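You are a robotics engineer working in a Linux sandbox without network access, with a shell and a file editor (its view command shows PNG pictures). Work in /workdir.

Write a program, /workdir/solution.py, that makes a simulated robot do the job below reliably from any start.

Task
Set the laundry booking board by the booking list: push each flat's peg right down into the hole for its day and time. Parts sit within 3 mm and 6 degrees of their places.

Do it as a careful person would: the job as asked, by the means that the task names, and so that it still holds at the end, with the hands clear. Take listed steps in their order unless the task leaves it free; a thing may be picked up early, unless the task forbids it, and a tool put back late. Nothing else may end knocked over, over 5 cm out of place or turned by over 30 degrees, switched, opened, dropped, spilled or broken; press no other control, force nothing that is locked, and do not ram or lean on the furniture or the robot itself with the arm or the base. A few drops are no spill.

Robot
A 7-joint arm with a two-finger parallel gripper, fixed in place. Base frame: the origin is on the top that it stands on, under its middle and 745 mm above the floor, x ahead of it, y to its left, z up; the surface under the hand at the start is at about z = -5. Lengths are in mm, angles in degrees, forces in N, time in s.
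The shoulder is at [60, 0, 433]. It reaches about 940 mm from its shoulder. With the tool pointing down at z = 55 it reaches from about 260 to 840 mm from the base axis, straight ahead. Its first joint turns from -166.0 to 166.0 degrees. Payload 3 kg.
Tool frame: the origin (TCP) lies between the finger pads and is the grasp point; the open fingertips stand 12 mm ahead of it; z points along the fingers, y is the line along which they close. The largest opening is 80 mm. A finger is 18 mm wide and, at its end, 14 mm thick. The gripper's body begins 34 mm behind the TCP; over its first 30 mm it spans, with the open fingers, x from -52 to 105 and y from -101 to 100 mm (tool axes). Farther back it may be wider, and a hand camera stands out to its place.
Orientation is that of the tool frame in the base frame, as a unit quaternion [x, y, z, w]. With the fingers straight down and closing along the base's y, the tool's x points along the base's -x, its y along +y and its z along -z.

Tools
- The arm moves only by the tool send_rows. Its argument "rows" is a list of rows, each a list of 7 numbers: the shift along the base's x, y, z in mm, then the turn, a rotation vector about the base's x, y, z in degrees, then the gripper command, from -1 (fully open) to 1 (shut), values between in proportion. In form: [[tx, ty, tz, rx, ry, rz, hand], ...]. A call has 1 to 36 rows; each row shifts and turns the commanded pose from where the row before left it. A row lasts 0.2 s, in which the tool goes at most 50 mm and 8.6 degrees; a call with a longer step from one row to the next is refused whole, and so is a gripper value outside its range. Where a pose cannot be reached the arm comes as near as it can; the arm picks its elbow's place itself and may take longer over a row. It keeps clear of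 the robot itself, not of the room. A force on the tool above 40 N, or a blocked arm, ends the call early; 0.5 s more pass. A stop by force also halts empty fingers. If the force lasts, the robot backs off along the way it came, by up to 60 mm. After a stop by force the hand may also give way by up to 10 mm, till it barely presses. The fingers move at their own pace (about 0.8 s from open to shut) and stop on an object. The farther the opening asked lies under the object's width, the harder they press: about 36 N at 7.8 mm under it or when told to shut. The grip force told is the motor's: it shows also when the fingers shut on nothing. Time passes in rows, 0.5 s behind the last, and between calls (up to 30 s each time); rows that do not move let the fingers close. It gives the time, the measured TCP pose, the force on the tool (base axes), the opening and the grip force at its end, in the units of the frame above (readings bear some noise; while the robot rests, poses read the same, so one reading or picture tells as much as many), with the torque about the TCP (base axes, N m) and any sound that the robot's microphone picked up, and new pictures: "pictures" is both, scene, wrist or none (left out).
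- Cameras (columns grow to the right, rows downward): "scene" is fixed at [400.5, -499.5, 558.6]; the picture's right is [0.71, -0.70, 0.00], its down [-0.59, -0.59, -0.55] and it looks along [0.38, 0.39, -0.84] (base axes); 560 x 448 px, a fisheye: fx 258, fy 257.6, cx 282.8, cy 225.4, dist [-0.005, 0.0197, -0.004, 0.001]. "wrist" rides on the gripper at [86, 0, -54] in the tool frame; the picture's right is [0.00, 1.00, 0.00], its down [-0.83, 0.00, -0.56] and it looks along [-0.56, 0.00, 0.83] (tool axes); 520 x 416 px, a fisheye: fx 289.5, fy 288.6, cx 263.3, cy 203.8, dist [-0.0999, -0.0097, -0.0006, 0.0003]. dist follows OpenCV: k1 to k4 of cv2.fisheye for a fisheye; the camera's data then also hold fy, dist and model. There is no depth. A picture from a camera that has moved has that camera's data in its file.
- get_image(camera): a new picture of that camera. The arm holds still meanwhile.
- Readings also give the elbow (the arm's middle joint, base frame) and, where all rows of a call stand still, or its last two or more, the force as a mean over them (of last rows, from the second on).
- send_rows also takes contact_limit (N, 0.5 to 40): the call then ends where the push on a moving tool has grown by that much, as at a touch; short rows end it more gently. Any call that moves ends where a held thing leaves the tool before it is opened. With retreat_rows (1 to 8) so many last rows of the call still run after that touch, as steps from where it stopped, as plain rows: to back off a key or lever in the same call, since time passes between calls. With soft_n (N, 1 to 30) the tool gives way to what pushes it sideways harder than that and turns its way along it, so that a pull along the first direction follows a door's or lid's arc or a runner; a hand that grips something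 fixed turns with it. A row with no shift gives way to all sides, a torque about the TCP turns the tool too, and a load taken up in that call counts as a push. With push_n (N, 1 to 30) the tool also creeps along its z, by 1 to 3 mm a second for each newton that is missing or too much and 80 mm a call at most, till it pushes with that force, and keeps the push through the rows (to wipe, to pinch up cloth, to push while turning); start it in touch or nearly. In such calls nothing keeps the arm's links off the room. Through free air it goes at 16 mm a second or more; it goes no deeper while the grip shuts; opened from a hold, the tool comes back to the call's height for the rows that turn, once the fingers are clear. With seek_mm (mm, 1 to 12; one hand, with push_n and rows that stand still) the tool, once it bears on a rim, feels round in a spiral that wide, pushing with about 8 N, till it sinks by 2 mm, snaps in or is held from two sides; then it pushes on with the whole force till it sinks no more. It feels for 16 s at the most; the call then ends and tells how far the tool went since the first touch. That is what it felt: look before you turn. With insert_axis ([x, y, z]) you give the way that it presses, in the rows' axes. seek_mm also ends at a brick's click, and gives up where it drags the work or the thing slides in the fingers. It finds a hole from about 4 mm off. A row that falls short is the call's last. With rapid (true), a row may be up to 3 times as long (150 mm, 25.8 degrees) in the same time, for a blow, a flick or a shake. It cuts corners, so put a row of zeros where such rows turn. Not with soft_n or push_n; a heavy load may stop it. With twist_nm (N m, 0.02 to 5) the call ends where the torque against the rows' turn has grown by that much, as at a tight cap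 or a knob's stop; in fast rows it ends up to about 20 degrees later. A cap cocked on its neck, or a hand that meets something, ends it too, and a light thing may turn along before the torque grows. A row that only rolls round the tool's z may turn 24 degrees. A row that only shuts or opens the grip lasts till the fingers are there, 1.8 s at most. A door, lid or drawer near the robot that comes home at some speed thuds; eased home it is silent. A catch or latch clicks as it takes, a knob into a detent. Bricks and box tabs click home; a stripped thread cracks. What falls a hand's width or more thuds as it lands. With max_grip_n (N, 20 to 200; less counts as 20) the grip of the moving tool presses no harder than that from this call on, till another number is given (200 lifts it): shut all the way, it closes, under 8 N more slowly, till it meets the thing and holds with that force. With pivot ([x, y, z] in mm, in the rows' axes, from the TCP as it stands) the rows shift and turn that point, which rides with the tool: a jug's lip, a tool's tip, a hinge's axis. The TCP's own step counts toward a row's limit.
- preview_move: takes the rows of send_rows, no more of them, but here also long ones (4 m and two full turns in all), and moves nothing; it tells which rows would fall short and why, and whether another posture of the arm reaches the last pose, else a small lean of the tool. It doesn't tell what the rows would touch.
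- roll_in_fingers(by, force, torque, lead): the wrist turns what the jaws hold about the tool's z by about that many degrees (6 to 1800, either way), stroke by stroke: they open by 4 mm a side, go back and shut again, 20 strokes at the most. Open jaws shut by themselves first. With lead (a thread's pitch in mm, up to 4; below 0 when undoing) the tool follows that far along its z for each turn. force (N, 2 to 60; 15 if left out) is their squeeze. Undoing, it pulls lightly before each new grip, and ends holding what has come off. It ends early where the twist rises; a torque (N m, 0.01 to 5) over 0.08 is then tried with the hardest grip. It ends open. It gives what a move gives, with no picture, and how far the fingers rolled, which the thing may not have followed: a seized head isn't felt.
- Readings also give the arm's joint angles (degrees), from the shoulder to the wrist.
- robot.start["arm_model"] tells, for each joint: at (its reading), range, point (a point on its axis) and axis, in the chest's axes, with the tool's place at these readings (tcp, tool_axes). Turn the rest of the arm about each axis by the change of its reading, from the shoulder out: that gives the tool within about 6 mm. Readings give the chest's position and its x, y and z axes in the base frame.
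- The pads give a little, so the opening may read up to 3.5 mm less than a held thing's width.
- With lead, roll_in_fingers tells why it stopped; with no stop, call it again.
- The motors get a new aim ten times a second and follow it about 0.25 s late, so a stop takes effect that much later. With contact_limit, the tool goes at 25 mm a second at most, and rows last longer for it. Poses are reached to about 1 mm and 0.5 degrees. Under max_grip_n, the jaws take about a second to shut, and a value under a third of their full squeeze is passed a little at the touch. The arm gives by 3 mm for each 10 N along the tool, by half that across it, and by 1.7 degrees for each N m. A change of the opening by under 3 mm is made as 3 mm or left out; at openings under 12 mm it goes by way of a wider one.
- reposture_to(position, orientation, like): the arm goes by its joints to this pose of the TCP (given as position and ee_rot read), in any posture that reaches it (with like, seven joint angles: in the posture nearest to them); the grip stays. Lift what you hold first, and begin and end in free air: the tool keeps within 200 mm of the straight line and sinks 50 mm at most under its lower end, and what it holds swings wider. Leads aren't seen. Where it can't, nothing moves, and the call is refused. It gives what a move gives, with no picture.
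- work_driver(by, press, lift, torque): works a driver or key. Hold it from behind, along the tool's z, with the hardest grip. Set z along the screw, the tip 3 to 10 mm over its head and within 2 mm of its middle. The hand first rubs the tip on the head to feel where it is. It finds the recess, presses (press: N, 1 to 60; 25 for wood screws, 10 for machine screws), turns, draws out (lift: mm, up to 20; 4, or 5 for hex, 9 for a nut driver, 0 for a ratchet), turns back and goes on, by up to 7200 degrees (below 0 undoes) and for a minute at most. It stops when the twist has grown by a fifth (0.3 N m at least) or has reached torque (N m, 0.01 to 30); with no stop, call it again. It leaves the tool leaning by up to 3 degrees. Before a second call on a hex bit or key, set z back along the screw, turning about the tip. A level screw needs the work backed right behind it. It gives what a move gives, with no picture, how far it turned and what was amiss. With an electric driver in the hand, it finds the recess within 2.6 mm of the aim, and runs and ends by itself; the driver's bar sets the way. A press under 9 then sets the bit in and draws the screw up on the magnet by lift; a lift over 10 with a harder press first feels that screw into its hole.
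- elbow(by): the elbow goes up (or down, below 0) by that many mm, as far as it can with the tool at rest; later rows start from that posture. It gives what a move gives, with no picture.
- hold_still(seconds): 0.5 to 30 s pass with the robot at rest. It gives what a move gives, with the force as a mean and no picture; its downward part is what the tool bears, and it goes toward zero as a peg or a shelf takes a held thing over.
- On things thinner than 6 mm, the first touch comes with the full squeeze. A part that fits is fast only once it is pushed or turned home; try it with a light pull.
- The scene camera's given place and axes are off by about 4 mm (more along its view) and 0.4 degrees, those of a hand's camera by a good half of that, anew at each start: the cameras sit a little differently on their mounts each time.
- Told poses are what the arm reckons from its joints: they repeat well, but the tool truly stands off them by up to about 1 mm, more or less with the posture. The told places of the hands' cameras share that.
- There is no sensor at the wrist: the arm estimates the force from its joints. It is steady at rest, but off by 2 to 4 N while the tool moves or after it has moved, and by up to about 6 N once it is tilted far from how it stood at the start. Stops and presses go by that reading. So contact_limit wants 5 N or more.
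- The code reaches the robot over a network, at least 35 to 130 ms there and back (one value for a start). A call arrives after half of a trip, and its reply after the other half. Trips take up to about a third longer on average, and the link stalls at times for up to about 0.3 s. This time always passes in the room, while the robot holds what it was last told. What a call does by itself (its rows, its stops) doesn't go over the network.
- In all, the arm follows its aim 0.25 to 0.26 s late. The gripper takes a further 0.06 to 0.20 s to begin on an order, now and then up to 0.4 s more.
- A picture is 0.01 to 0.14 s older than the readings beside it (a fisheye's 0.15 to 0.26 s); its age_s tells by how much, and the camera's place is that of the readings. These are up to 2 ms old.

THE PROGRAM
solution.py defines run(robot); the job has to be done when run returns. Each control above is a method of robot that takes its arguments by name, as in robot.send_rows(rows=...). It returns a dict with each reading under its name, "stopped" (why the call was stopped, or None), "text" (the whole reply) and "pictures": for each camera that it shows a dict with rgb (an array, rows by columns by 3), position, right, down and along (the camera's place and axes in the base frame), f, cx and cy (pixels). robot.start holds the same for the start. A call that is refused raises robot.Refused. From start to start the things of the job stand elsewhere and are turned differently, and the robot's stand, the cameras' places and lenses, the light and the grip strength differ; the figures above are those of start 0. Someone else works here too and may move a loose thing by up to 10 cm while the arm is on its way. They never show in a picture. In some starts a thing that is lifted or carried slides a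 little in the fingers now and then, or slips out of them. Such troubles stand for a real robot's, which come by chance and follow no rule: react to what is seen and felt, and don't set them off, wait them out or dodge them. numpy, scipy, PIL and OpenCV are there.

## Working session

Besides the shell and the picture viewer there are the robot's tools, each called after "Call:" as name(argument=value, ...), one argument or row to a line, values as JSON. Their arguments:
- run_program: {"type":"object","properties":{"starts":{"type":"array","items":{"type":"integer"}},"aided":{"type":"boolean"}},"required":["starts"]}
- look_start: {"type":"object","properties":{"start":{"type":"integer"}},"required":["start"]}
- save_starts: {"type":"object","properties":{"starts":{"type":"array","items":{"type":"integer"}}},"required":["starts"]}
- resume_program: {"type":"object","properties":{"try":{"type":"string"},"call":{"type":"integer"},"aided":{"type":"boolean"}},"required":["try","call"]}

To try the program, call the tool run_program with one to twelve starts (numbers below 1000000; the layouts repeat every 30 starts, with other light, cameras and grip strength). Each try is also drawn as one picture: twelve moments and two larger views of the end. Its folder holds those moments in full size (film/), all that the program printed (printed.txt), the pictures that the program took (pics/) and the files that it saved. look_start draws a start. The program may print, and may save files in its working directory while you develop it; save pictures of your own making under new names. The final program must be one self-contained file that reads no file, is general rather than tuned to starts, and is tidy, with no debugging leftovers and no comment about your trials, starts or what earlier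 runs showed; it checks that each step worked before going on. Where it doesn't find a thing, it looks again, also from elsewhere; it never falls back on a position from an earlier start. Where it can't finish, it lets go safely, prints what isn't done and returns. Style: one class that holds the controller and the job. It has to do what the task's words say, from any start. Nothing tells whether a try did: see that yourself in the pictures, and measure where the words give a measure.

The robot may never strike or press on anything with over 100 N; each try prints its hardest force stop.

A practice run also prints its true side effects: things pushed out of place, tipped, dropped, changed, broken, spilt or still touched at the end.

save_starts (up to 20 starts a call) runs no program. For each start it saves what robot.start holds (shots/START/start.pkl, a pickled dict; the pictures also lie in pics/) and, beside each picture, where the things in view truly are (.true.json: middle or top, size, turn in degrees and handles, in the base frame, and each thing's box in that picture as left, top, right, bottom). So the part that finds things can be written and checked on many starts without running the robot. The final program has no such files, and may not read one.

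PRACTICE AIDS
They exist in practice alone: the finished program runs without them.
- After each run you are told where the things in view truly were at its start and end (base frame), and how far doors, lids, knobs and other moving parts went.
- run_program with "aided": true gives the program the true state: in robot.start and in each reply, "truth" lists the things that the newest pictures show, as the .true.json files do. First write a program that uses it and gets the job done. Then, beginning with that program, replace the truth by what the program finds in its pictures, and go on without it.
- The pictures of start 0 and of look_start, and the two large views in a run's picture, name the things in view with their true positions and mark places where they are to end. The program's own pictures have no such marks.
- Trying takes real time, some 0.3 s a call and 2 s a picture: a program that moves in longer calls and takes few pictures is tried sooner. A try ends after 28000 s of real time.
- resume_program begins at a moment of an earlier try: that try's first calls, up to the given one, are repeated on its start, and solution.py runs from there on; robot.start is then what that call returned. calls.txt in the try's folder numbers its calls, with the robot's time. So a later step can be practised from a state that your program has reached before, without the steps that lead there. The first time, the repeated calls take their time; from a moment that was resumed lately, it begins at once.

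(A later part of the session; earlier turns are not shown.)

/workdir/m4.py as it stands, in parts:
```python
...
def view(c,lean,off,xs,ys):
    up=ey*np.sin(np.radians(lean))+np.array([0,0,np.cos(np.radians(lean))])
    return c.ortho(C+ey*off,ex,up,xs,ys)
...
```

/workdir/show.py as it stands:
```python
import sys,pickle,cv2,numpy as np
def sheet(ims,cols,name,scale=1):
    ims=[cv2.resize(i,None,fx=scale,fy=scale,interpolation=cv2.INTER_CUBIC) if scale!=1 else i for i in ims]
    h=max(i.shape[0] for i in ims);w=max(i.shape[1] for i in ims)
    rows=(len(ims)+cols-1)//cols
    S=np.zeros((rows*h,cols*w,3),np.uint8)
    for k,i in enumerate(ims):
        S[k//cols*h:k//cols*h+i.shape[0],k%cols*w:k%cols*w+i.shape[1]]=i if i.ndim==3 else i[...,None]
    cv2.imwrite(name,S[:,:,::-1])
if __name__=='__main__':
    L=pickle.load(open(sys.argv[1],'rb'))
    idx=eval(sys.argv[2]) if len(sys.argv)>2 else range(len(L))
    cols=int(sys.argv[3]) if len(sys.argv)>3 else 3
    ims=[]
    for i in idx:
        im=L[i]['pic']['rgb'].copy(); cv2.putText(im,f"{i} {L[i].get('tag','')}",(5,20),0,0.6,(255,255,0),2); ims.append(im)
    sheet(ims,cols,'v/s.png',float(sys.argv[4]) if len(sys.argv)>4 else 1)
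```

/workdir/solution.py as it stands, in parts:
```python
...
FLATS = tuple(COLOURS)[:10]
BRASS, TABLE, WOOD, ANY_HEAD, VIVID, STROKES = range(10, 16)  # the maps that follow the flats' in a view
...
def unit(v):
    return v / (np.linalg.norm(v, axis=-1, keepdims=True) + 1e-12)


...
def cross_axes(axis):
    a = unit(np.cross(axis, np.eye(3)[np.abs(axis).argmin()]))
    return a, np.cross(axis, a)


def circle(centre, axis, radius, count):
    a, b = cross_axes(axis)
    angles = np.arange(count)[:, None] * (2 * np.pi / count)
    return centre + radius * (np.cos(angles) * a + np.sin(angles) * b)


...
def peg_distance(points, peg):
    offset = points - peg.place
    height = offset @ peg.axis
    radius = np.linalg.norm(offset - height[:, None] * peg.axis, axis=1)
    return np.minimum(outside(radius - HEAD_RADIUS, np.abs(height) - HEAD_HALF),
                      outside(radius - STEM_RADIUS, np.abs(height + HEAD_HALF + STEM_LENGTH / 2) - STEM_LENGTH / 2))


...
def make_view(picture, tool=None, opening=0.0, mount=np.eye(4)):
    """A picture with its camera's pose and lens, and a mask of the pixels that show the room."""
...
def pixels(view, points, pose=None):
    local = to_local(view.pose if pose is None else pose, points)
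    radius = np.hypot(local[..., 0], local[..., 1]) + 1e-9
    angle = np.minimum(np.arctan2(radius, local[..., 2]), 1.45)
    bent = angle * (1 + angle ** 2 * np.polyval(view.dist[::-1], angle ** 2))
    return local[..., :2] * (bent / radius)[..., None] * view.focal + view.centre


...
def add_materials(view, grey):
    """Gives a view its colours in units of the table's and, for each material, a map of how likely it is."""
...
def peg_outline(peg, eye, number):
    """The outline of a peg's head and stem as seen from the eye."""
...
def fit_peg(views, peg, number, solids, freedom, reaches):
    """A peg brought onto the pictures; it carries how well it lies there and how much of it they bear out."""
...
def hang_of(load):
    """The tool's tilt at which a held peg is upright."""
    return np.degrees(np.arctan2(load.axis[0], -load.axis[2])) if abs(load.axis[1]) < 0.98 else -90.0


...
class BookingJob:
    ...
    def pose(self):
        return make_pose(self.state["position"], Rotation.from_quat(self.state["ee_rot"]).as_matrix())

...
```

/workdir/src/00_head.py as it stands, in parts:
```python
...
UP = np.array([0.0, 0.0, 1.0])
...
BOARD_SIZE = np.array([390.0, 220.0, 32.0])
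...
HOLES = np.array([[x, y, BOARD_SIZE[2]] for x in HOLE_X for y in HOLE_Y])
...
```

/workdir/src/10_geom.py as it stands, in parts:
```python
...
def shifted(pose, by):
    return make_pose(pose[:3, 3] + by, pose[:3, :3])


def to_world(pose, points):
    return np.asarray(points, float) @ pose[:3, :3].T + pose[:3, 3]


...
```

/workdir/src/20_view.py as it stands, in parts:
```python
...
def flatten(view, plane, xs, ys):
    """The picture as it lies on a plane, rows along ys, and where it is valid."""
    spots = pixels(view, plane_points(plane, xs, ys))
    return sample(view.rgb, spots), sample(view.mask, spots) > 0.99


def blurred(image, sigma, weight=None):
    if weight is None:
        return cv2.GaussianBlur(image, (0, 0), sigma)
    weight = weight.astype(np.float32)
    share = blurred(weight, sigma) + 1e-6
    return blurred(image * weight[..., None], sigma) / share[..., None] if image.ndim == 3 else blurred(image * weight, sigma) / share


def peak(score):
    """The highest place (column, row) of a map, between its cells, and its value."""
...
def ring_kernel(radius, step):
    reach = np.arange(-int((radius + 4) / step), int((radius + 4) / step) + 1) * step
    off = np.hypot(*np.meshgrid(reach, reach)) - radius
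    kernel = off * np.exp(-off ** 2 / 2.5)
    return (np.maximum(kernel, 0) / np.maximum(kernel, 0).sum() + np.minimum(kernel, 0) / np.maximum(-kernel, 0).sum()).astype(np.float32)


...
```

Call:
run_program(
  starts=[1],
)

```text
start 1: the program ran to its end; ended at 921 s after 567 calls; force stops 0; side effects: none; picture: runs/011_start1/film.png
truly, at the start (base frame, mm): booking board middle [523.0, 240.0, 11.0], turned 135.0 degrees; yellow booking peg middle [430.0, 481.0, 16.0], turned 89.0 degrees; blue booking peg middle [732.0, 92.0, 24.0], turned 130.0 degrees; green booking peg middle [748.0, 22.0, 24.0], turned 130.0 degrees; white booking peg middle [254.0, 452.0, 24.0], turned 140.0 degrees; orange booking peg middle [228.0, 348.0, 8.0], turned -46.0 degrees; black booking peg middle [830.0, 25.0, 16.0], turned 41.0 degrees; pink booking peg middle [297.0, 502.0, 24.0], turned 140.0 degrees; purple booking peg middle [356.0, 387.0, 8.0], turned 43.0 degrees; brown booking peg middle [604.0, -12.0, 8.0], turned -39.0 degrees; beige peg block middle [300.0, 456.0, 10.0], turned 140.0 degrees; booking list middle [344.0, 77.0, 128.0], turned 138.0 degrees
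truly, at the end (base frame, mm): booking board middle [523.0, 240.0, 11.0], turned 135.0 degrees; red booking peg middle [556.0, 316.0, 26.0], turned 171.0 degrees; yellow booking peg middle [576.0, 141.0, 26.0], turned -11.0 degrees; blue booking peg middle [453.0, 343.0, 26.0], turned 160.0 degrees; green booking peg middle [621.0, 250.0, 26.0], turned 168.0 degrees; white booking peg middle [382.0, 337.0, 26.0], turned 137.0 degrees; orange booking peg middle [106.0, 456.0, 16.0], turned 28.0 degrees; black booking peg middle [447.0, 271.0, 26.0], turned 86.0 degrees; pink booking peg middle [458.0, 412.0, 26.0], turned 139.0 degrees; purple booking peg middle [616.0, 179.0, 26.0], turned -115.0 degrees; brown booking peg middle [479.0, 239.0, 26.0], turned -111.0 degrees; booking list middle [344.0, 77.0, 128.0], turned 138.0 degrees
 False  cpu1
  855s p156 plan_rest -> [40: {yaw=80.0 lean=0.0 cost=27.8 descent=40.0 tilt=4}]  cpu0
  load [-5.8 -0.8  7.3] 4.0 -> [-4.2 -1.1  7.5] 6.4 w25.3
   867s p158 confirm:orange -> True peg[ 99.1 460.3  27.3][  0   0 100] q0.74 e59 l115 cpu0
 867s p158 set_down:orange -> None  cpu1
867s p158 move_peg:orange -> False  cpu4
 867s p158 plan_pick:orange -> [5: {width=26.0 cost=13.4 gap=7.0 opening=40.0 descent=55.0 tilt=0}]  cpu0
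867s p158 next_flat -> orange  cpu0
  869s p159 confirm:orange -> True peg[ 98.8 460.1  27.3][  0   0 100] q0.92 e67 l90 cpu0
  869s p159 plan_pick:orange -> [8: {width=26.0 cost=18.4 gap=7.0 opening=40.0 descent=55.0 tilt=0}]  cpu0
  874s p160 confirm:orange -> True peg[ 99.2 460.3  27.3][  0   0 100] q0.82 e71 l120 cpu0
  load [0. 0. 5.] 0.0 -> [-3.1 -0.2  8.1] 12.6 w25.1
 880s p161 pick:orange -> True  cpu1
  load [-3.1 -0.2  8.1] 12.6 -> [-2.2  0.3  6. ] -1.9 w24.9
 885s p162 insert:orange -> False  cpu1
  885s p162 plan_rest -> [40: {yaw=20.0 lean=0.0 cost=26.4 descent=40.0 tilt=-2}]  cpu0
  load [-2.2  0.3  6. ] -1.9 -> [-3.1 -0.1  8. ] 9.8 w24.9
   896s p164 confirm:orange -> True peg[104.3 456.4  27.3][  0   0 100] q0.84 e69 l111 cpu0
 896s p164 set_down:orange -> None  cpu1
896s p164 move_peg:orange -> False  cpu3
896s p164 next_flat -> None  cpu0
 921s p173 find_list -> view  cpu3
921s p173 survey -> None 
      green peg[619.6 250.9  37.3][  0   0 100] q0.95 e67 l188 board[-62.1 -76.5  42. ]
      orange peg[103.7 457.4  27.3][  0   0 100] q0.82 e64 l361 board[448.4 143.1  32. ]
      red peg[554.7 316.7  37.3][  0   0 100] q0.93 e64 l168 board[ 30.3 -76.9  42. ]
      black peg[445.  271.3  37.3][  0   0 100] q0.82 e57 l359 board[75.7 32.8 42. ]
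      blue peg[451.1 342.6  37.3][  0   0 100] q0.91 e58 l334 board[121.8 -21.9  42. ]
      brown peg[476.6 239.3  37.3][  0   0 100] q0.88 e57 l347 board[30.7 33.  42. ]
      purple peg[613.6 180.2  37.3][  0   0 100] q0.94 e55 l321 board[-107.9  -22.2   42. ]
      yellow peg[574.4 142.1  37.3][  0   0 100] q0.86 e52 l334 board[-107.2   32.4   42. ]
      pink peg[456.6 413.4  37.3][  0   0 100] q0.68 e45 l361 board[168.1 -75.8  42. ]
      white peg[379.5 337.7  37.3][  0   0 100] q0.33 e12 l377 board[168.9  32.3  42. ]
      missing [] blocks [array([312.1,   5.5,  -0. ]), array([-279.9,   -7.6,   -0. ])] cpu32
921s p173 next_flat -> None  cpu0
Not in their holes: the pegs orange
cpu 198.312838753 pictures 173 failures {'yellow': 2, 'white': 4, 'orange': 6} surveys 4
```

View /workdir/runs/011_start1/film.png

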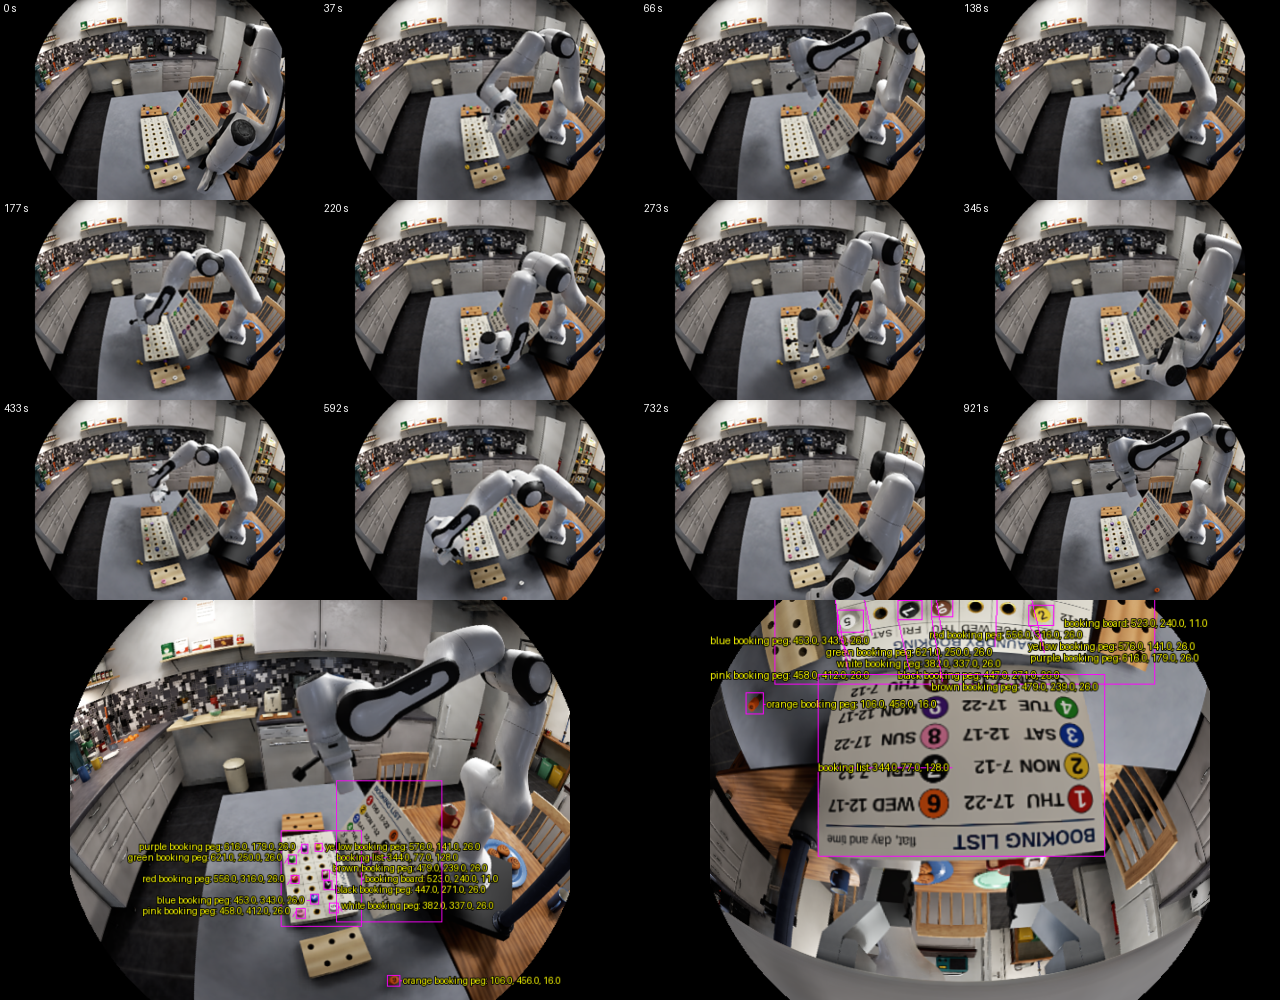

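```bash
cd /workdir && grep -v "plan_pick\|plan_rest" runs/011_start1/printed.txt | cut -c1-170 | head -210
```

```text
9s p1 find_board -> view  cpu6
20s p2 find_list -> view  cpu2
37s p6 calibrate -> [4: view] z -4.7 mount [0.9 1.3 1.5] cpu2
37s p6 read_list -> None  cpu0
 66s p15 find_list -> view  cpu2
66s p15 survey -> None 
      brown peg[594.9 -19.1   8.3][-61 -79   0] q0.93 e79 l301 board[-235.8  131.6   13. ]
      yellow peg[428.4 481.2  27.3][  0   0 100] q0.93 e82 l469 board[ 236.1 -103.7   32. ]
      orange peg[218.1 341.5   8.3][-72 -70   0] q0.86 e69 l602 board[285.6 143.9  13. ]
      green peg[745.5  23.2  35.3][  0   0 100] q0.94 e67 l277 board[-312.3   -4.8   40. ]
      black peg[828.4  26.3  27.3][  0   0 100] q0.76 e58 l311 board[-368.5  -65.7   32. ]
      purple peg[361.9 379.5   8.3][ 68 -73   0] q0.89 e69 l562 board[211.   15.2  13. ]
      red peg[695.7 -18.5  35.3][  0   0 100] q0.92 e66 l278 board[-306.6   59.9   40. ]
      blue peg[729.9  93.3  35.3][  0   0 100] q0.90 e66 l376 board[-251.5  -43.2   40. ]
      pink peg[294.5 502.5  35.3][  0   0 100] q0.77 e54 l277 board[345.6 -23.9  40. ]
      white peg[251.8 452.1  35.3][  0   0 100] q0.70 e48 l278 board[340.1  41.9  40. ]
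      missing [] blocks [array([311.2,   6. ,  -0. ]), array([-279.9,   -7. ,   -0. ])] cpu23
66s p15 next_flat -> yellow  cpu0
  90s p16 confirm:yellow -> False peg[428.4 481.2  27.3][  0   0 100] q0.93 e82 l469 cpu0
 90s p16 pick:yellow -> False  cpu1
90s p16 move_peg:yellow -> False  cpu1
 116s p25 find_list -> view  cpu3
116s p25 survey -> None 
      brown peg[595.5 -19.3   8.3][-63 -78   0] q0.92 e79 l454 board[-236.3  131.4   13. ]
      orange peg[217.9 341.3   8.3][-71 -71   0] q0.91 e78 l608 board[285.6 144.1  13. ]
      yellow peg[501.  481.4   8.3][100  -4   0] q0.93 e69 l518 board[ 184.9 -155.2   13. ]
      red peg[696.4 -19.7  35.3][  0   0 100] q0.94 e69 l276 board[-307.9   60.3   40. ]
      green peg[746.3  22.1  35.3][  0   0 100] q0.95 e66 l346 board[-313.5   -4.6   40. ]
      blue peg[730.   92.8  35.3][  0   0 100] q0.95 e63 l354 board[-252.  -43.   40.]
      purple peg[361.6 380.    8.3][ 67 -74   0] q0.87 e62 l536 board[211.6  15.1  13. ]
      black peg[829.2  25.5  27.3][  0   0 100] q0.78 e58 l199 board[-369.6  -65.7   32. ]
      pink peg[294.8 503.   35.3][  0   0 100] q0.79 e56 l378 board[345.7 -24.4  40. ]
      white peg[252.3 452.5  35.3][  0   0 100] q0.66 e44 l380 board[340.   41.3  40. ]
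      missing [] blocks [array([311.4,   5.9,  -0. ]), array([-280.9,   -7.5,   -0. ])] cpu22
116s p25 next_flat -> red  cpu0
  139s p26 confirm:red -> True peg[696.7 -19.5  35.3][  0   0 100] q0.96 e75 l97 cpu0
  load [0. 0. 5.] 0.0 -> [-3.1 -0.2  7.6] -1.6 w25.1
 146s p27 pick:red -> True  cpu1
  load [-3.1 -0.2  7.6] -1.6 -> [-3.3 -1.   8.1] -1.8 w25.1
    ! send_rows {'contact_limit': 8.0} stopped in row 13: the force on the tool changed by as much as was asked; the commanded pose now lies on the row's line, as far alo
    ! send_rows {'push_n': 10.0, 'seek_mm': 5} stopped in row 8: it sank and bears again, or is held from two sides; the commanded pose is now the measured one [555.5 315
   159s p29 confirm:red -> True peg[554.9 316.3  37.3][  0   0 100] q0.93 e72 l97 cpu0
 159s p29 insert:red -> True  cpu1
159s p29 move_peg:red -> True  cpu2
159s p29 next_flat -> green  cpu1
  163s p30 confirm:green -> True peg[746.1  22.5  35.3][  0   0 100] q0.96 e74 l97 cpu0
  load [0. 0. 5.] 0.0 -> [-0.5 -0.3  5.4] -1.4 w25.1
 169s p31 pick:green -> True  cpu1
  load [-0.5 -0.3  5.4] -1.4 -> [-2.2 -1.   7.7] -1.8 w25.1
    ! send_rows {'contact_limit': 8.0} stopped in row 13: the force on the tool changed by as much as was asked; the commanded pose now lies on the row's line, as far alo
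    ! send_rows {'push_n': 10.0} None [621.1 250.5  46.5] [-4.3 -3.5  2.3] 25.1
   182s p33 confirm:green -> True peg[619.8 250.2  37.3][  0   0 100] q0.96 e72 l98 cpu0
 182s p33 insert:green -> True  cpu1
182s p33 move_peg:green -> True  cpu1
182s p33 next_flat -> black  cpu0
  186s p34 confirm:black -> True peg[828.7  26.2  27.3][  0   0 100] q0.73 e60 l121 cpu0
  load [0. 0. 5.] 0.0 -> [-2.   0.8  5.2] -2.2 w25.5
 192s p35 pick:black -> True  cpu0
  load [-2.   0.8  5.2] -2.2 -> [-2.5 -0.1  5.9] -1.6 w25.3
    ! send_rows {'contact_limit': 8.0} stopped in row 13: the force on the tool changed by as much as was asked; the commanded pose now lies on the row's line, as far alo
    ! send_rows {'push_n': 10.0, 'seek_mm': 5} stopped in row 8: it sank and bears again, or is held from two sides; the commanded pose is now the measured one [446.  271
   208s p37 confirm:black -> True peg[446.  272.1  37.3][  0   0 100] q0.86 e65 l97 cpu0
 208s p37 insert:black -> True  cpu1
208s p37 move_peg:black -> True  cpu1
208s p37 next_flat -> purple  cpu2
  211s p38 confirm:purple -> True peg[362.5 380.4   8.3][ 68 -73   0] q0.94 e81 l148 cpu0
  216s p39 confirm:purple -> True peg[362.2 379.8   8.3][ 68 -74   0] q0.88 e47 l98 cpu0
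  load [0. 0. 4.] 90.0 -> [-2.5  0.2  6. ] 91.8 w24.9
 222s p40 pick:purple -> True  cpu2
  load [-2.5  0.2  6. ] 91.8 -> [-3.   0.7  6.6] 93.7 w24.9
   232s p42 confirm:purple -> True peg[142.5 536.2   8.3][ 76 -65   0] q0.89 e68 l138 cpu0
 232s p42 set_down:purple -> None  cpu1
232s p42 move_peg:purple -> True  cpu2
  234s p43 confirm:purple -> True peg[142.  536.1   8.3][ 77 -64   0] q0.91 e84 l163 cpu0
  241s p44 confirm:purple -> True peg[142.8 535.2   8.3][ 76 -65   0] q0.91 e84 l165 cpu0
  load [-6.2  0.   5. ] -39.0 -> [-5.6 -0.4  6.3] -37.9 w25.1
 248s p45 pick:purple -> True  cpu2
  load [-5.6 -0.4  6.3] -37.9 -> [-8.2 -0.7  6.7] -38.5 w25.1
   261s p47 confirm:purple -> True peg[141.3 538.7  27.3][  0   0 100] q0.74 e49 l144 cpu0
 261s p47 set_down:purple -> None  cpu1
261s p47 move_peg:purple -> True  cpu3
  264s p48 confirm:purple -> True peg[140.6 538.7  27.3][  0   0 100] q0.80 e68 l121 cpu0
  load [0. 0. 5.] 0.0 -> [-2.  -0.5  6.1] -1.0 w25.5
 271s p49 pick:purple -> True  cpu1
  load [-2.  -0.5  6.1] -1.0 -> [-2.8 -0.5  5.7] -1.5 w25.5
    ! send_rows {'contact_limit': 8.0} stopped in row 13: the force on the tool changed by as much as was asked; the commanded pose now lies on the row's line, as far alo
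    ! send_rows {'push_n': 10.0, 'seek_mm': 5} stopped in row 8: it sank and bears again, or is held from two sides; the commanded pose is now the measured one [614.9 179
   287s p51 confirm:purple -> True peg[614.4 179.7  37.3][  0   0 100] q0.96 e75 l97 cpu0
 287s p51 insert:purple -> True  cpu1
287s p51 move_peg:purple -> True  cpu1
287s p51 next_flat -> blue  cpu1
  290s p52 confirm:blue -> True peg[729.8  92.9  35.3][  0   0 100] q0.91 e70 l97 cpu0
  load [0. 0. 5.] 0.0 -> [-2.3 -0.2  7. ] -1.0 w25.1
 297s p53 pick:blue -> True  cpu1
  load [-2.3 -0.2  7. ] -1.0 -> [-2.3 -0.6  6.9] -1.2 w25.1
    ! send_rows {'push_n': 10.0} None [452.3 342.5  42.5] [-5.7 -3.4  9.8] 25.1
   313s p55 confirm:blue -> True peg[451.4 343.   37.3][  0   0 100] q0.94 e72 l98 cpu0
 313s p55 insert:blue -> True  cpu1
313s p55 move_peg:blue -> True  cpu2
313s p55 next_flat -> white  cpu1
  316s p56 confirm:white -> True peg[253.2 452.8  35.3][  0   0 100] q0.49 e29 l97 cpu0
  load [ 0. -0.  5.] 0.0 -> [-2.5 -0.8  6.2] 0.6 w25.1
 323s p57 pick:white -> True  cpu1
  load [-2.5 -0.8  6.2] 0.6 -> [-3.9 -0.7  6.1] 5.7 w25.1
    ! send_rows {'contact_limit': 8.0} stopped in row 11: the force on the tool changed by as much as was asked; the commanded pose now lies on the row's line, as far alo
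    ! send_rows {'push_n': 10.0, 'seek_mm': 5} stopped in row 8: it sank and bears again, or is held from two sides; the commanded pose is now the measured one [381.4 336
   339s p59 confirm:white -> True peg[376.9 334.9  37.3][  0   0 100] q0.37 e17 l97 cpu0
 339s p59 insert:white -> True  cpu1
339s p59 move_peg:white -> False  cpu2
339s p59 next_flat -> orange  cpu1
  345s p60 confirm:orange -> True peg[218.7 341.7   8.3][-71 -71   0] q0.97 e84 l148 cpu0
  349s p61 confirm:orange -> True peg[219.  341.5   8.3][-72 -70   0] q0.90 e69 l138 cpu0
  load [ 0. -0.  6.] 90.0 -> [-2.5  0.7  8.8] 91.4 w25.1
 356s p62 pick:orange -> True  cpu2
  load [-2.5  0.7  8.8] 91.4 -> [-14.1   0.8  21.2] 59.4 w24.9
   368s p64 confirm:orange -> True peg[140.5 535.8   8.3][-17 -99   0] q0.80 e66 l115 cpu0
 368s p64 set_down:orange -> None  cpu1
368s p64 move_peg:orange -> True  cpu3
  372s p65 confirm:orange -> True peg[139.5 536.3   8.3][-18 -98   0] q0.97 e94 l163 cpu0
  378s p66 confirm:orange -> True peg[140.1 535.8   8.3][-17 -98   0] q0.68 e53 l121 cpu0
  load [-0.2 -0.   8.9] 65.0 -> [-2.5  0.7 11.5] 59.3 w24.9
 384s p67 pick:orange -> True  cpu2
  load [-2.5  0.7 11.5] 59.3 -> [-3.6  1.2 11.5] 59.4 w24.9
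   396s p69 confirm:orange -> True peg[138.7 542.9  27.3][  0   0 100] q1.00 e69 l82 cpu0
 396s p69 set_down:orange -> None  cpu1
396s p69 move_peg:orange -> True  cpu3
  402s p70 confirm:orange -> True peg[139.1 542.4  27.3][  0   0 100] q0.86 e75 l121 cpu0
  load [0. 0. 5.] 0.0 -> [-4.2  0.7  8.2] 17.1 w25.1
 408s p71 pick:orange -> True  cpu1
  load [-4.2  0.7  8.2] 17.1 -> [-1.8  0.6  7.4] 1.4 w25.1
 413s p72 insert:orange -> False  cpu1
  load [-1.8  0.6  7.4] 1.4 -> [-2.1  1.2  7. ] 0.4 w25.1
   425s p74 confirm:orange -> True peg[139.4 536.4  27.3][  0   0 100] q0.84 e73 l120 cpu0
 425s p74 set_down:orange -> None  cpu1
425s p74 move_peg:orange -> False  cpu3
425s p74 next_flat -> brown  cpu1
  432s p75 confirm:brown -> True peg[596.1 -19.5   8.3][-62 -78   0] q0.93 e83 l157 cpu0
  438s p76 confirm:brown -> True peg[596.  -19.9   8.3][-63 -78   0] q0.90 e72 l144 cpu0
  load [23.  0.  4.] 90.0 -> [20.3  1.1  5.8] 91.5 w15.8
 444s p77 pick:brown -> True  cpu2
  load [20.3  1.1  5.8] 91.5 -> [20.8  0.9  5.6] 91.6 w15.8
   454s p79 confirm:brown -> True peg[ 622.7 -121.5    8.3][-76 -65   0] q0.87 e68 l144 cpu0
 454s p79 set_down:brown -> None  cpu1
454s p79 move_peg:brown -> True  cpu3
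  456s p80 confirm:brown -> True peg[ 623.3 -120.4    8.3][-75 -66   0] q0.94 e82 l152 cpu0
  461s p81 confirm:brown -> True peg[ 624.3 -120.6    8.3][-77 -64   0] q0.84 e72 l120 cpu0
  load [-0.2 -0.   8.9] 65.0 -> [-3.9  0.8 10.8] 61.4 w24.9
 468s p82 pick:brown -> True  cpu2
  load [-3.9  0.8 10.8] 61.4 -> [-5.7 -0.1 10.4] 61.0 w24.9
   480s p84 confirm:brown -> True peg[ 624.8 -121.5   27.3][  0   0 100] q0.99 e68 l82 cpu0
 480s p84 set_down:brown -> None  cpu0
480s p84 move_peg:brown -> True  cpu2
  485s p85 confirm:brown -> True peg[ 624.5 -120.9   27.3][  0   0 100] q0.78 e65 l121 cpu0
  load [-0.  0.  5.] 0.0 -> [-4.7 -0.6  8. ] -1.1 w25.1
 491s p86 pick:brown -> True  cpu1
  load [-4.7 -0.6  8. ] -1.1 -> [-3.5 -0.3  7.7] -1.4 w25.1
    ! send_rows {'push_n': 10.0} None [476.8 240.6  42.9] [ 2.2 -3.7  8.9] 25.1
   507s p88 confirm:brown -> True peg[476.5 241.   37.3][  0   0 100] q0.63 e43 l98 cpu0
 507s p88 insert:brown -> True  cpu1
507s p88 move_peg:brown -> True  cpu1
507s p88 next_flat -> pink  cpu0
  511s p89 confirm:pink -> True peg[294.8 503.2  35.3][  0   0 100] q0.67 e46 l97 cpu0
  load [0. 0. 5.] 0.0 -> [-1.6  1.   5.4] 0.1 w25.3
 518s p90 pick:pink -> True  cpu1
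  load [-1.6  1.   5.4] 0.1 -> [-1.8  0.5  6.2] -0.2 w25.3
    ! send_rows {'push_n': 10.0} None [456.4 413.   42. ] [1.4 1.5 8.8] 25.3
   530s p92 confirm:pink -> True peg[456.7 413.   37.3][  0   0 100] q0.67 e46 l98 cpu0
 530s p92 insert:pink -> True  cpu1
530s p92 move_peg:pink -> True  cpu2
530s p92 next_flat -> white  cpu0
  532s p93 confirm:white -> True peg[379.4 336.8  37.3][  0   0 100] q0.45 e24 l82 cpu0
  536s p94 confirm:white -> True peg[379.7 336.6  37.3][  0   0 100] q0.33 e13 l97 cpu0
  load [-0.  0.  5.] 0.0 -> [-1.5  0.4  6. ] 5.1 w25.3
 543s p95 pick:white -> True  cpu1
  load [-1.5  0.4  6. ] 5.1 -> [-1.4  1.1  5.5] 0.4 w25.3
 545s p96 insert:white -> False  cpu1
  load [-1.4  1.1  5.5] 0.4 -> [-3.2  0.7  6.3] 6.2 w25.3
   554s p98 confirm:white -> True peg[100.3 405.7  27.3][  0   0 100] q0.87 e74 l116 cpu0
 554s p98 set_down:white -> None  cpu1
554s p98 move_peg:white -> False  cpu3
554s p98 next_flat -> orange  cpu0
  557s p99 confirm:orange -> True peg[138.9 537.1  27.3][  0   0 100] q1.00 e69 l82 cpu0
  560s p100 confirm:orange -> True peg[139.6 536.6  27.3][  0   0 100] q0.87 e76 l120 cpu0
  load [ 0. -0.  5.] 0.0 -> [-2.   0.4  6.4] 9.0 w25.3
 566s p101 pick:orange -> True  cpu1
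  load [-2.   0.4  6.4] 9.0 -> [-0.8  1.3  6.2] -1.6 w24.9
 571s p102 insert:orange -> False  cpu1
  load [-0.8  1.3  6.2] -1.6 -> [-1.1  0.8  6.2] 7.9 w24.9
   582s p104 confirm:orange -> True peg[143.2 533.2  27.3][  0   0 100] q0.86 e72 l112 cpu0
 582s p104 set_down:orange -> None  cpu1
582s p104 move_peg:orange -> False  cpu3
582s p104 next_flat -> yellow  cpu2
  586s p105 confirm:yellow -> True peg[501.  481.5   8.3][100  -2   0] q0.93 e87 l163 cpu0
  593s p106 confirm:yellow -> True peg[501.1 481.    8.3][100  -2   0] q0.82 e69 l116 cpu0
  load [0.8 0.  8.9] 58.0 -> [ 0.1 -0.2 10.1] 57.6 w24.9
 600s p107 pick:yellow -> True  cpu2
  load [ 0.1 -0.2 10.1] 57.6 -> [0.  0.2 8.4] 55.2 w24.9
   611s p109 confirm:yellow -> True peg[541.6 516.6  27.3][  0   0 100] q1.00 e69 l82 cpu0
 611s p109 set_down:yellow -> None  cpu1
611s p109 move_peg:yellow -> True  cpu3
  613s p110 confirm:yellow -> True peg[541.5 516.9  27.3][  0   0 100] q1.00 e69 l82 cpu0
  616s p111 confirm:yellow -> True peg[541.6 516.5  27.3][  0   0 100] q0.87 e76 l121 cpu0
  load [0. 0. 5.] 0.0 -> [-3.   1.1  7.3] 0.6 w25.1
 623s p112 pick:yellow -> True  cpu1
  load [-3.   1.1  7.3] 0.6 -> [-2.   0.6  7.8] -0.4 w25.1
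 627s p113 insert:yellow -> False  cpu1
  load [-2.   0.6  7.8] -0.4 -> [-1.9 -0.4  7.7] -0.3 w25.1
   638s p115 confirm:yellow -> True peg[ 623.8 -117.9   27.3][  0   0 100] q0.82 e71 l121 cpu0
 638s p115 set_down:yellow -> None  cpu1
638s p115 move_peg:yellow -> False  cpu2
```

```bash
cd /workdir && python show.py runs/011_start1/log.pkl "[27,28,29,58,59,63,71,72,113]" 3
```

```text
(no output)
```

View /workdir/v/s.png

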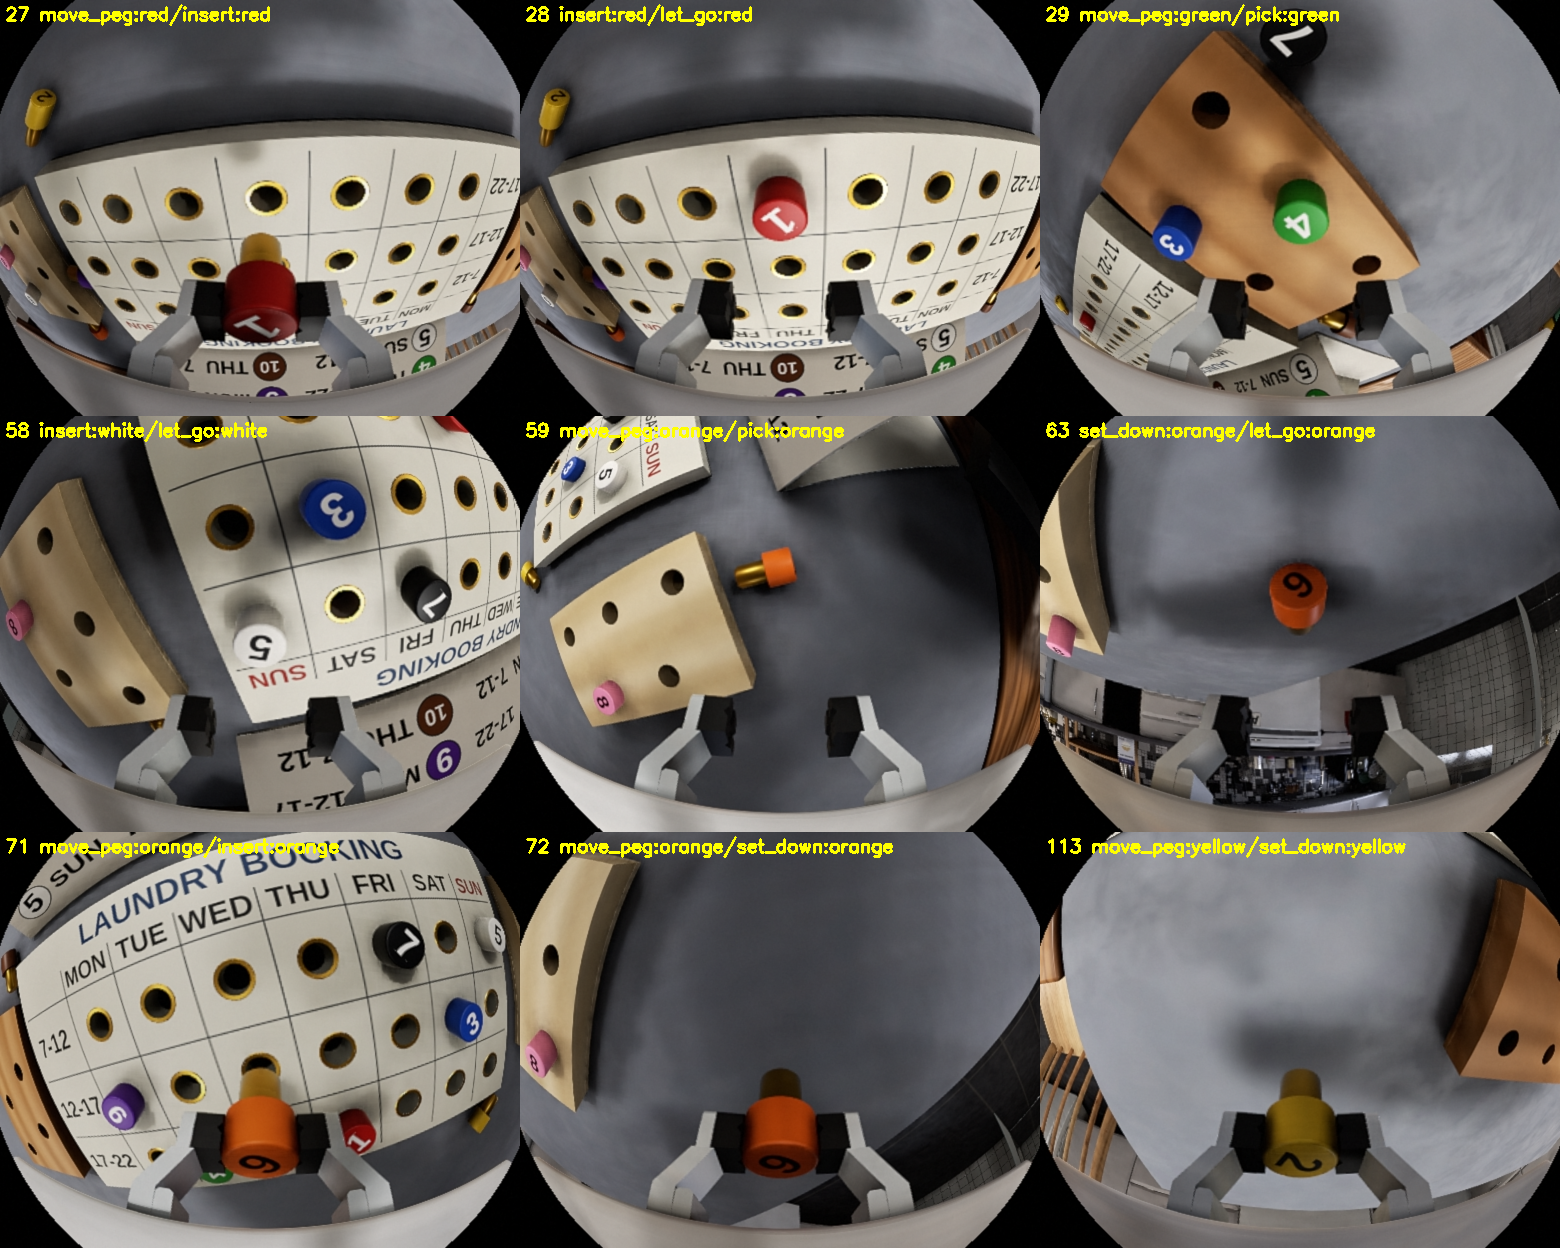

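```bash
cd /workdir && cat > u1.py <<'E'
import sys,pickle,cv2,numpy as np
from solution import *
from show import sheet
def views(path):
    L=pickle.load(open(path,'rb')); 
    for e in L:
        v=make_view(e['pic'],e['pose'],e['width'],e['mount']); 
        if e['grey'] is not None: add_materials(v,e['grey'])
        e['view']=v
        yield e
def own_of(v): return SimpleNamespace(**{**vars(v),'pose':np.linalg.inv(v.tool)@v.pose})
def crop(v,pegs,half=30,size=300,cols=((0,255,0),(255,0,255),(0,255,255))):
    c=pegs[0].place-8*pegs[0].axis; u=pixels(v,c); r=half*290/np.linalg.norm(v.pose[:3,3]-c); k=size/(2*r)
    M=np.array([[k,0,size/2-k*u[0]],[0,k,size/2-k*u[1]]]); im=cv2.warpAffine(np.uint8(v.rgb),M,(size,size),flags=cv2.INTER_CUBIC)
    for p,col in zip(pegs,cols):
        for q in pixels(v,peg_outline(p,v.pose[:3,3],0)[0])@M[:,:2].T+M[:,2]:
            cv2.circle(im,tuple(map(int,np.round(q))),1,col,-1)
    return im
if __name__=='__main__':
    ims=[]
    for i,e in enumerate(views(sys.argv[1])):
        if e['load'] is not None and 'pick' in e['tag']:
            im=crop(own_of(e['view']),[e['load']]); cv2.putText(im,str(i),(2,14),0,.5,(255,255,255)); ims.append(im)
    sheet(ims[:20],5,'v/s.png')
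E
python u1.py runs/011_start1/log.pkl
```

```text
(no output)
```

View /workdir/v/s.png

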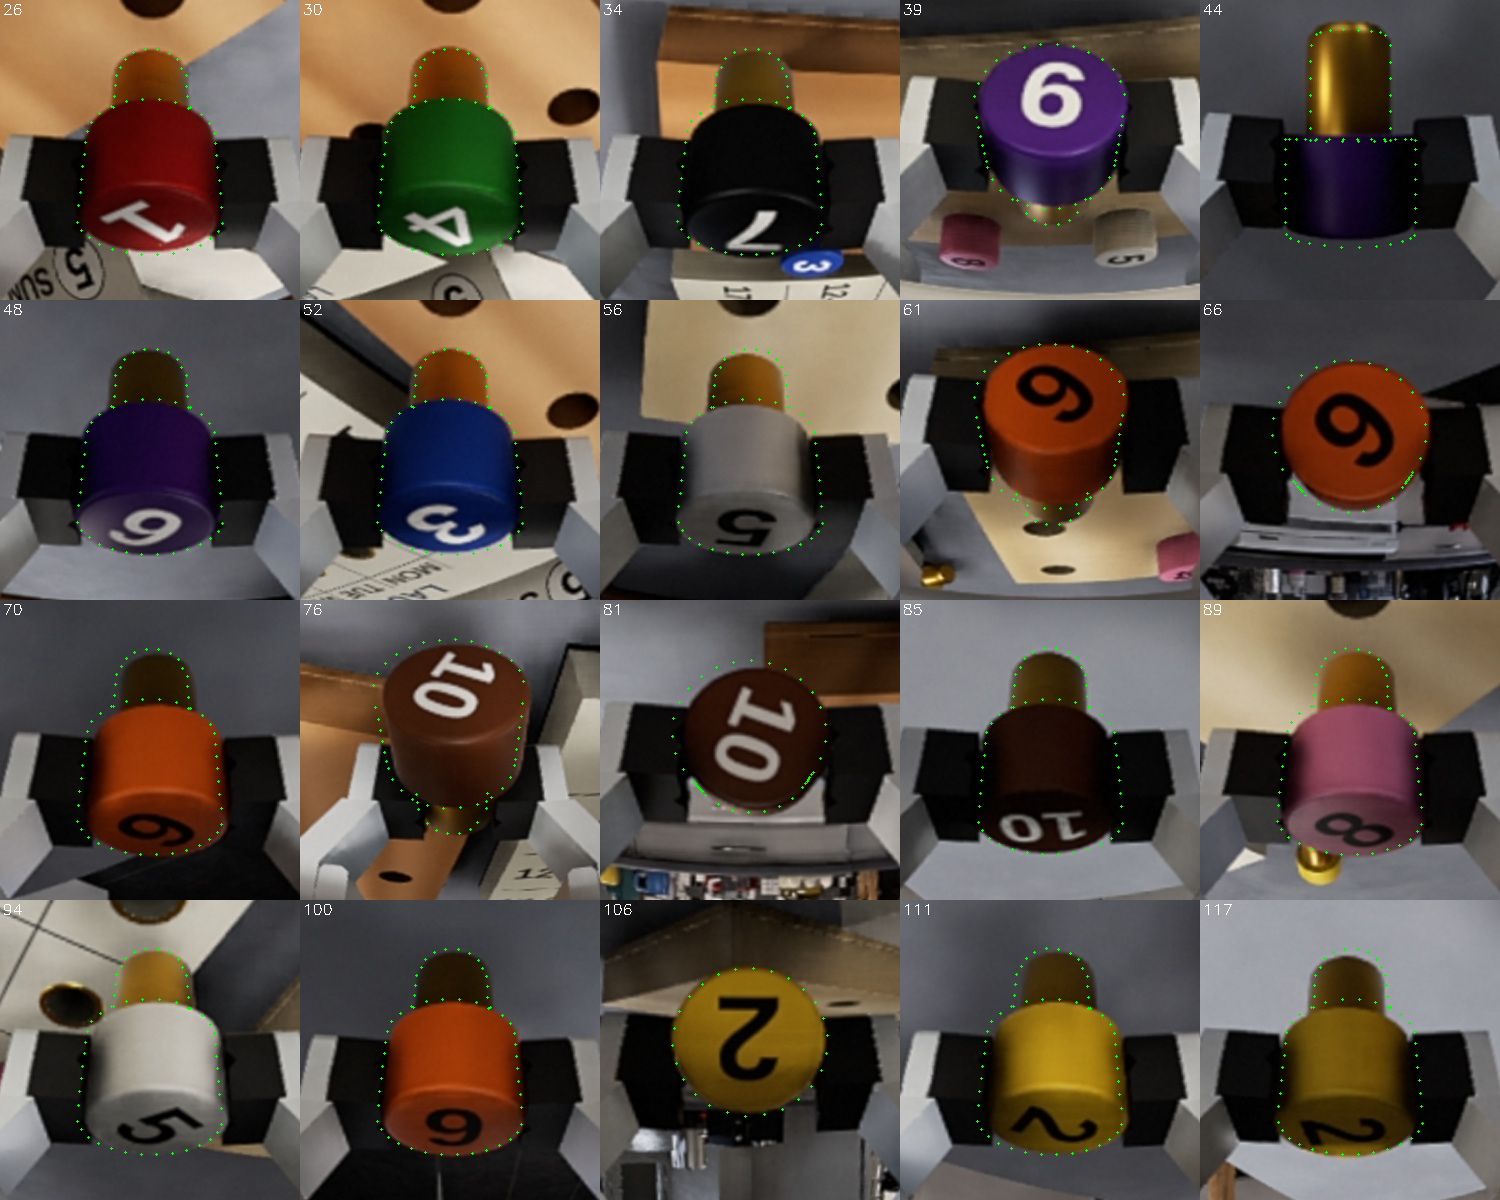

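```bash
cd /workdir && cat > u2.py <<'E'
from u1 import *
import solution as S
E=[(i,e) for i,e in enumerate(views('runs/011_start1/log.pkl')) if e['load'] is not None and 'pick' in e['tag']]
def outline(peg, eye, number, R=13,H=10,f=1.0,r=8,L=22,g=1.5):
    axis, height = peg.axis, (eye - peg.place) @ peg.axis
    aside = eye - peg.place - height * axis + 1e-3 * cross_axes(axis)[0]
    u, w, away = unit(aside), np.cross(axis, unit(aside)), np.linalg.norm(aside)
    parts=[]
    for radius, low, high, material,fil in ((R, -H, H, number,f), (r, -H-L, -H+g, BRASS,g)):
        count = int(2 * radius)
        angles = (np.arange(count)[:, None] + 0.5) * 2 * np.pi / count
        radial, round_it = np.cos(angles) * u + np.sin(angles) * w, np.cos(angles) * w - np.sin(angles) * u
        facing = away * np.cos(angles[:, 0]) > radius
        for end, way in ((low, -1), (high, 1)):
            edge = facing != (way * (height - end) > 0)
            core=peg.place + (end-way*fil) * axis + (radius-fil) * radial[edge]
            n=unit(np.cross(round_it[edge],core-eye)); n*=np.sign((n*(radial[edge]+way*axis)).sum(1))[:,None]
            if material==BRASS and way==1: continue
            parts.append((core+fil*n, round_it[edge] * 2 * np.pi * radius / count, n, np.full(edge.sum(), material)))
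        if away > radius:
            run = np.linspace(low + 2, high - 2.5, 6)[:, None]
            for way in (-1, 1):
                normal = radius / away * u + way * np.sqrt(1 - (radius / away) ** 2) * w
                parts.append((peg.place + run * axis + radius * normal, np.tile(axis * (high - low) / 6, (6, 1)),
                              np.tile(normal, (6, 1)), np.full(6, material)))
    outline = [np.concatenate(part) for part in zip(*parts)]
    toward = outline[0] + np.arange(2, 36, 3.0)[:, None, None] * unit(eye - outline[0])
    free = peg_distance(toward.reshape(-1, 3), peg).reshape(len(toward), -1).min(0) > -1.2
    return [part[free] for part in outline]
for kw in [dict(f=0.1),dict(f=1),dict(f=1.5),dict(f=2),dict(f=1,R=12.8),dict(f=1.5,R=12.8),dict(f=1,g=1),dict(f=1,g=2)]:
    S.peg_outline=lambda p,e,n: outline(p,e,n,**kw)
    D=[];Q=[]
    for i,e in E:
        v=own_of(e['view']); v.mask=np.ones_like(v.mask); n=FLATS.index(e['tag'].split(':')[-1]); l=e['load']
        p=fit_peg([v],l,n,[],(3,1,3,0,5,0),(2,1.2,1,1,1,1))
        ray=unit(l.place-v.pose[:3,3])
        D.append([(p.place-l.place)@ray,(p.place-l.place)@np.cross(ray,[0,1,0]),p.place[1],hang_of(p)-hang_of(l)]);Q.append(p.quality)
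    D=np.array(D); print(kw,'med',np.median(D,0).round(2),'sd',D.std(0).round(2),'q',np.mean(Q).round(3),np.min(Q).round(2))
E
python u2.py
```

```text
{'f': 0.1} med [ 2.2 -0.   0.5  0.9] sd [1.3 0.6 0.9 1.7] q 0.712 0.55
{'f': 1} med [ 0.7 -0.1  0.5  2.4] sd [1.3 0.5 0.9 2.1] q 0.714 0.55
{'f': 1.5} med [-0.2 -0.1  0.6  3. ] sd [1.2 0.5 0.9 2.5] q 0.713 0.55
{'f': 2} med [-1.  -0.1  0.6  3.7] sd [1.3 0.6 0.9 2.8] q 0.712 0.55
{'f': 1, 'R': 12.8} med [-0.1 -0.1  0.6  2.7] sd [1.3 0.6 0.9 2.6] q 0.716 0.55
{'f': 1.5, 'R': 12.8} med [-1.1 -0.1  0.6  3.5] sd [1.3 0.6 0.9 3.1] q 0.717 0.54
{'f': 1, 'g': 1} med [ 0.8 -0.1  0.6  2.8] sd [1.3 0.5 0.9 2.4] q 0.715 0.55
{'f': 1, 'g': 2} med [ 0.7 -0.1  0.5  1.7] sd [1.2 0.6 0.9 1.9] q 0.713 0.55
```

```bash
cd /workdir && cat > u3.py <<'E'
from u1 import *
# hole scores at open and covered holes
L=list(views('runs/011_start1/log.pkl'))
def scores(view, board, reach=3.0):
    step, plane = 0.5, shifted(board, BOARD_SIZE[2] * UP)
    xs, ys = np.arange(-140, 200, step), np.arange(-108, 64, step)
    image, valid = flatten(view, plane, xs, ys)
    image = image / (cv2.dilate(blurred(image, 3), np.ones((61, 61), np.uint8)) + 5)
    a,b=cv2.filter2D(image[..., 0], -1, ring_kernel(8.3, step)),cv2.filter2D(image[..., 2], -1, ring_kernel(11.5, step))
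    score=a+b; span=int(reach/step); out={}
    for number, (x, y, _) in enumerate(HOLES):
        column, row = int(round((x - xs[0]) / step)), int(round((y - ys[0]) / step))
        place, value = peak(score[row - span:row + span + 1, column - span:column + span + 1])
        at = np.int32(np.round(place + [column - span, row - span]))
        window = np.s_[max(at[1] - 26, 0):at[1] + 27, max(at[0] - 26, 0):at[0] + 27]
        point = to_world(plane, [x,y,0])
        if unit(view.pose[:3, 3] - point)[2] > 0.45 and valid[window].all(): out[number]=(a[at[1],at[0]],b[at[1],at[0]],np.abs(place-span).max()*step)
    return out
cov={11:'red',0:'yellow',16:'blue',5:'green',18:'white',12:'black',20:'pink',1:'purple',9:'brown'}
O=[];C={}
for e in L[-9:]:
    for k,s in scores(e['view'],e['board']).items():
        (C.setdefault(cov[k],[]) if k in cov else O).append(s)
print('open',np.percentile(O,[0,5,25,50,95],axis=0).round(2))
for f,s in C.items(): print(f,np.round(s,2).tolist())
E
python u3.py; python show.py runs/011_start1/log.pkl "[15,164,165,166,167,168,169,170,171]" 3
```

```text
open [[0.2 0.1 0.1]
 [0.3 0.2 0.1]
 [0.4 0.3 0.6]
 [0.5 0.4 1.2]
 [0.6 0.5 2.5]]
brown [[0.1, 0.21, 3.0], [0.05, 0.23, 3.0], [0.1, 0.26, 3.0], [0.13, 0.3, 0.95], [0.08, 0.04, 3.0]]
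black [[0.13, 0.29, 2.65], [0.1, 0.27, 3.0], [0.09, 0.17, 3.0], [0.11, 0.27, 1.21], [0.08, 0.23, 3.0]]
blue [[0.17, 0.14, 3.0], [0.09, 0.2, 3.0], [0.22, 0.04, 3.0], [0.26, 0.01, 3.0]]
white [[-0.0, 0.01, 3.0], [0.01, 0.06, 3.0], [0.22, -0.09, 3.0], [-0.05, 0.03, 3.0], [-0.03, 0.0, 3.0]]
red [[0.03, 0.24, 3.0], [-0.01, 0.19, 1.93]]
pink [[-0.04, 0.08, 3.0], [-0.03, 0.1, 3.0], [0.05, 0.09, 3.0], [-0.04, 0.12, 1.79]]
yellow [[0.12, 0.2, 3.0], [-0.03, 0.21, 0.58], [0.01, 0.16, 3.0], [0.11, 0.02, 3.0]]
purple [[0.19, 0.14, 3.0], [0.14, 0.06, 3.0], [0.11, 0.08, 3.0]]
green [[0.19, 0.13, 3.0], [0.16, 0.07, 3.0]]
```

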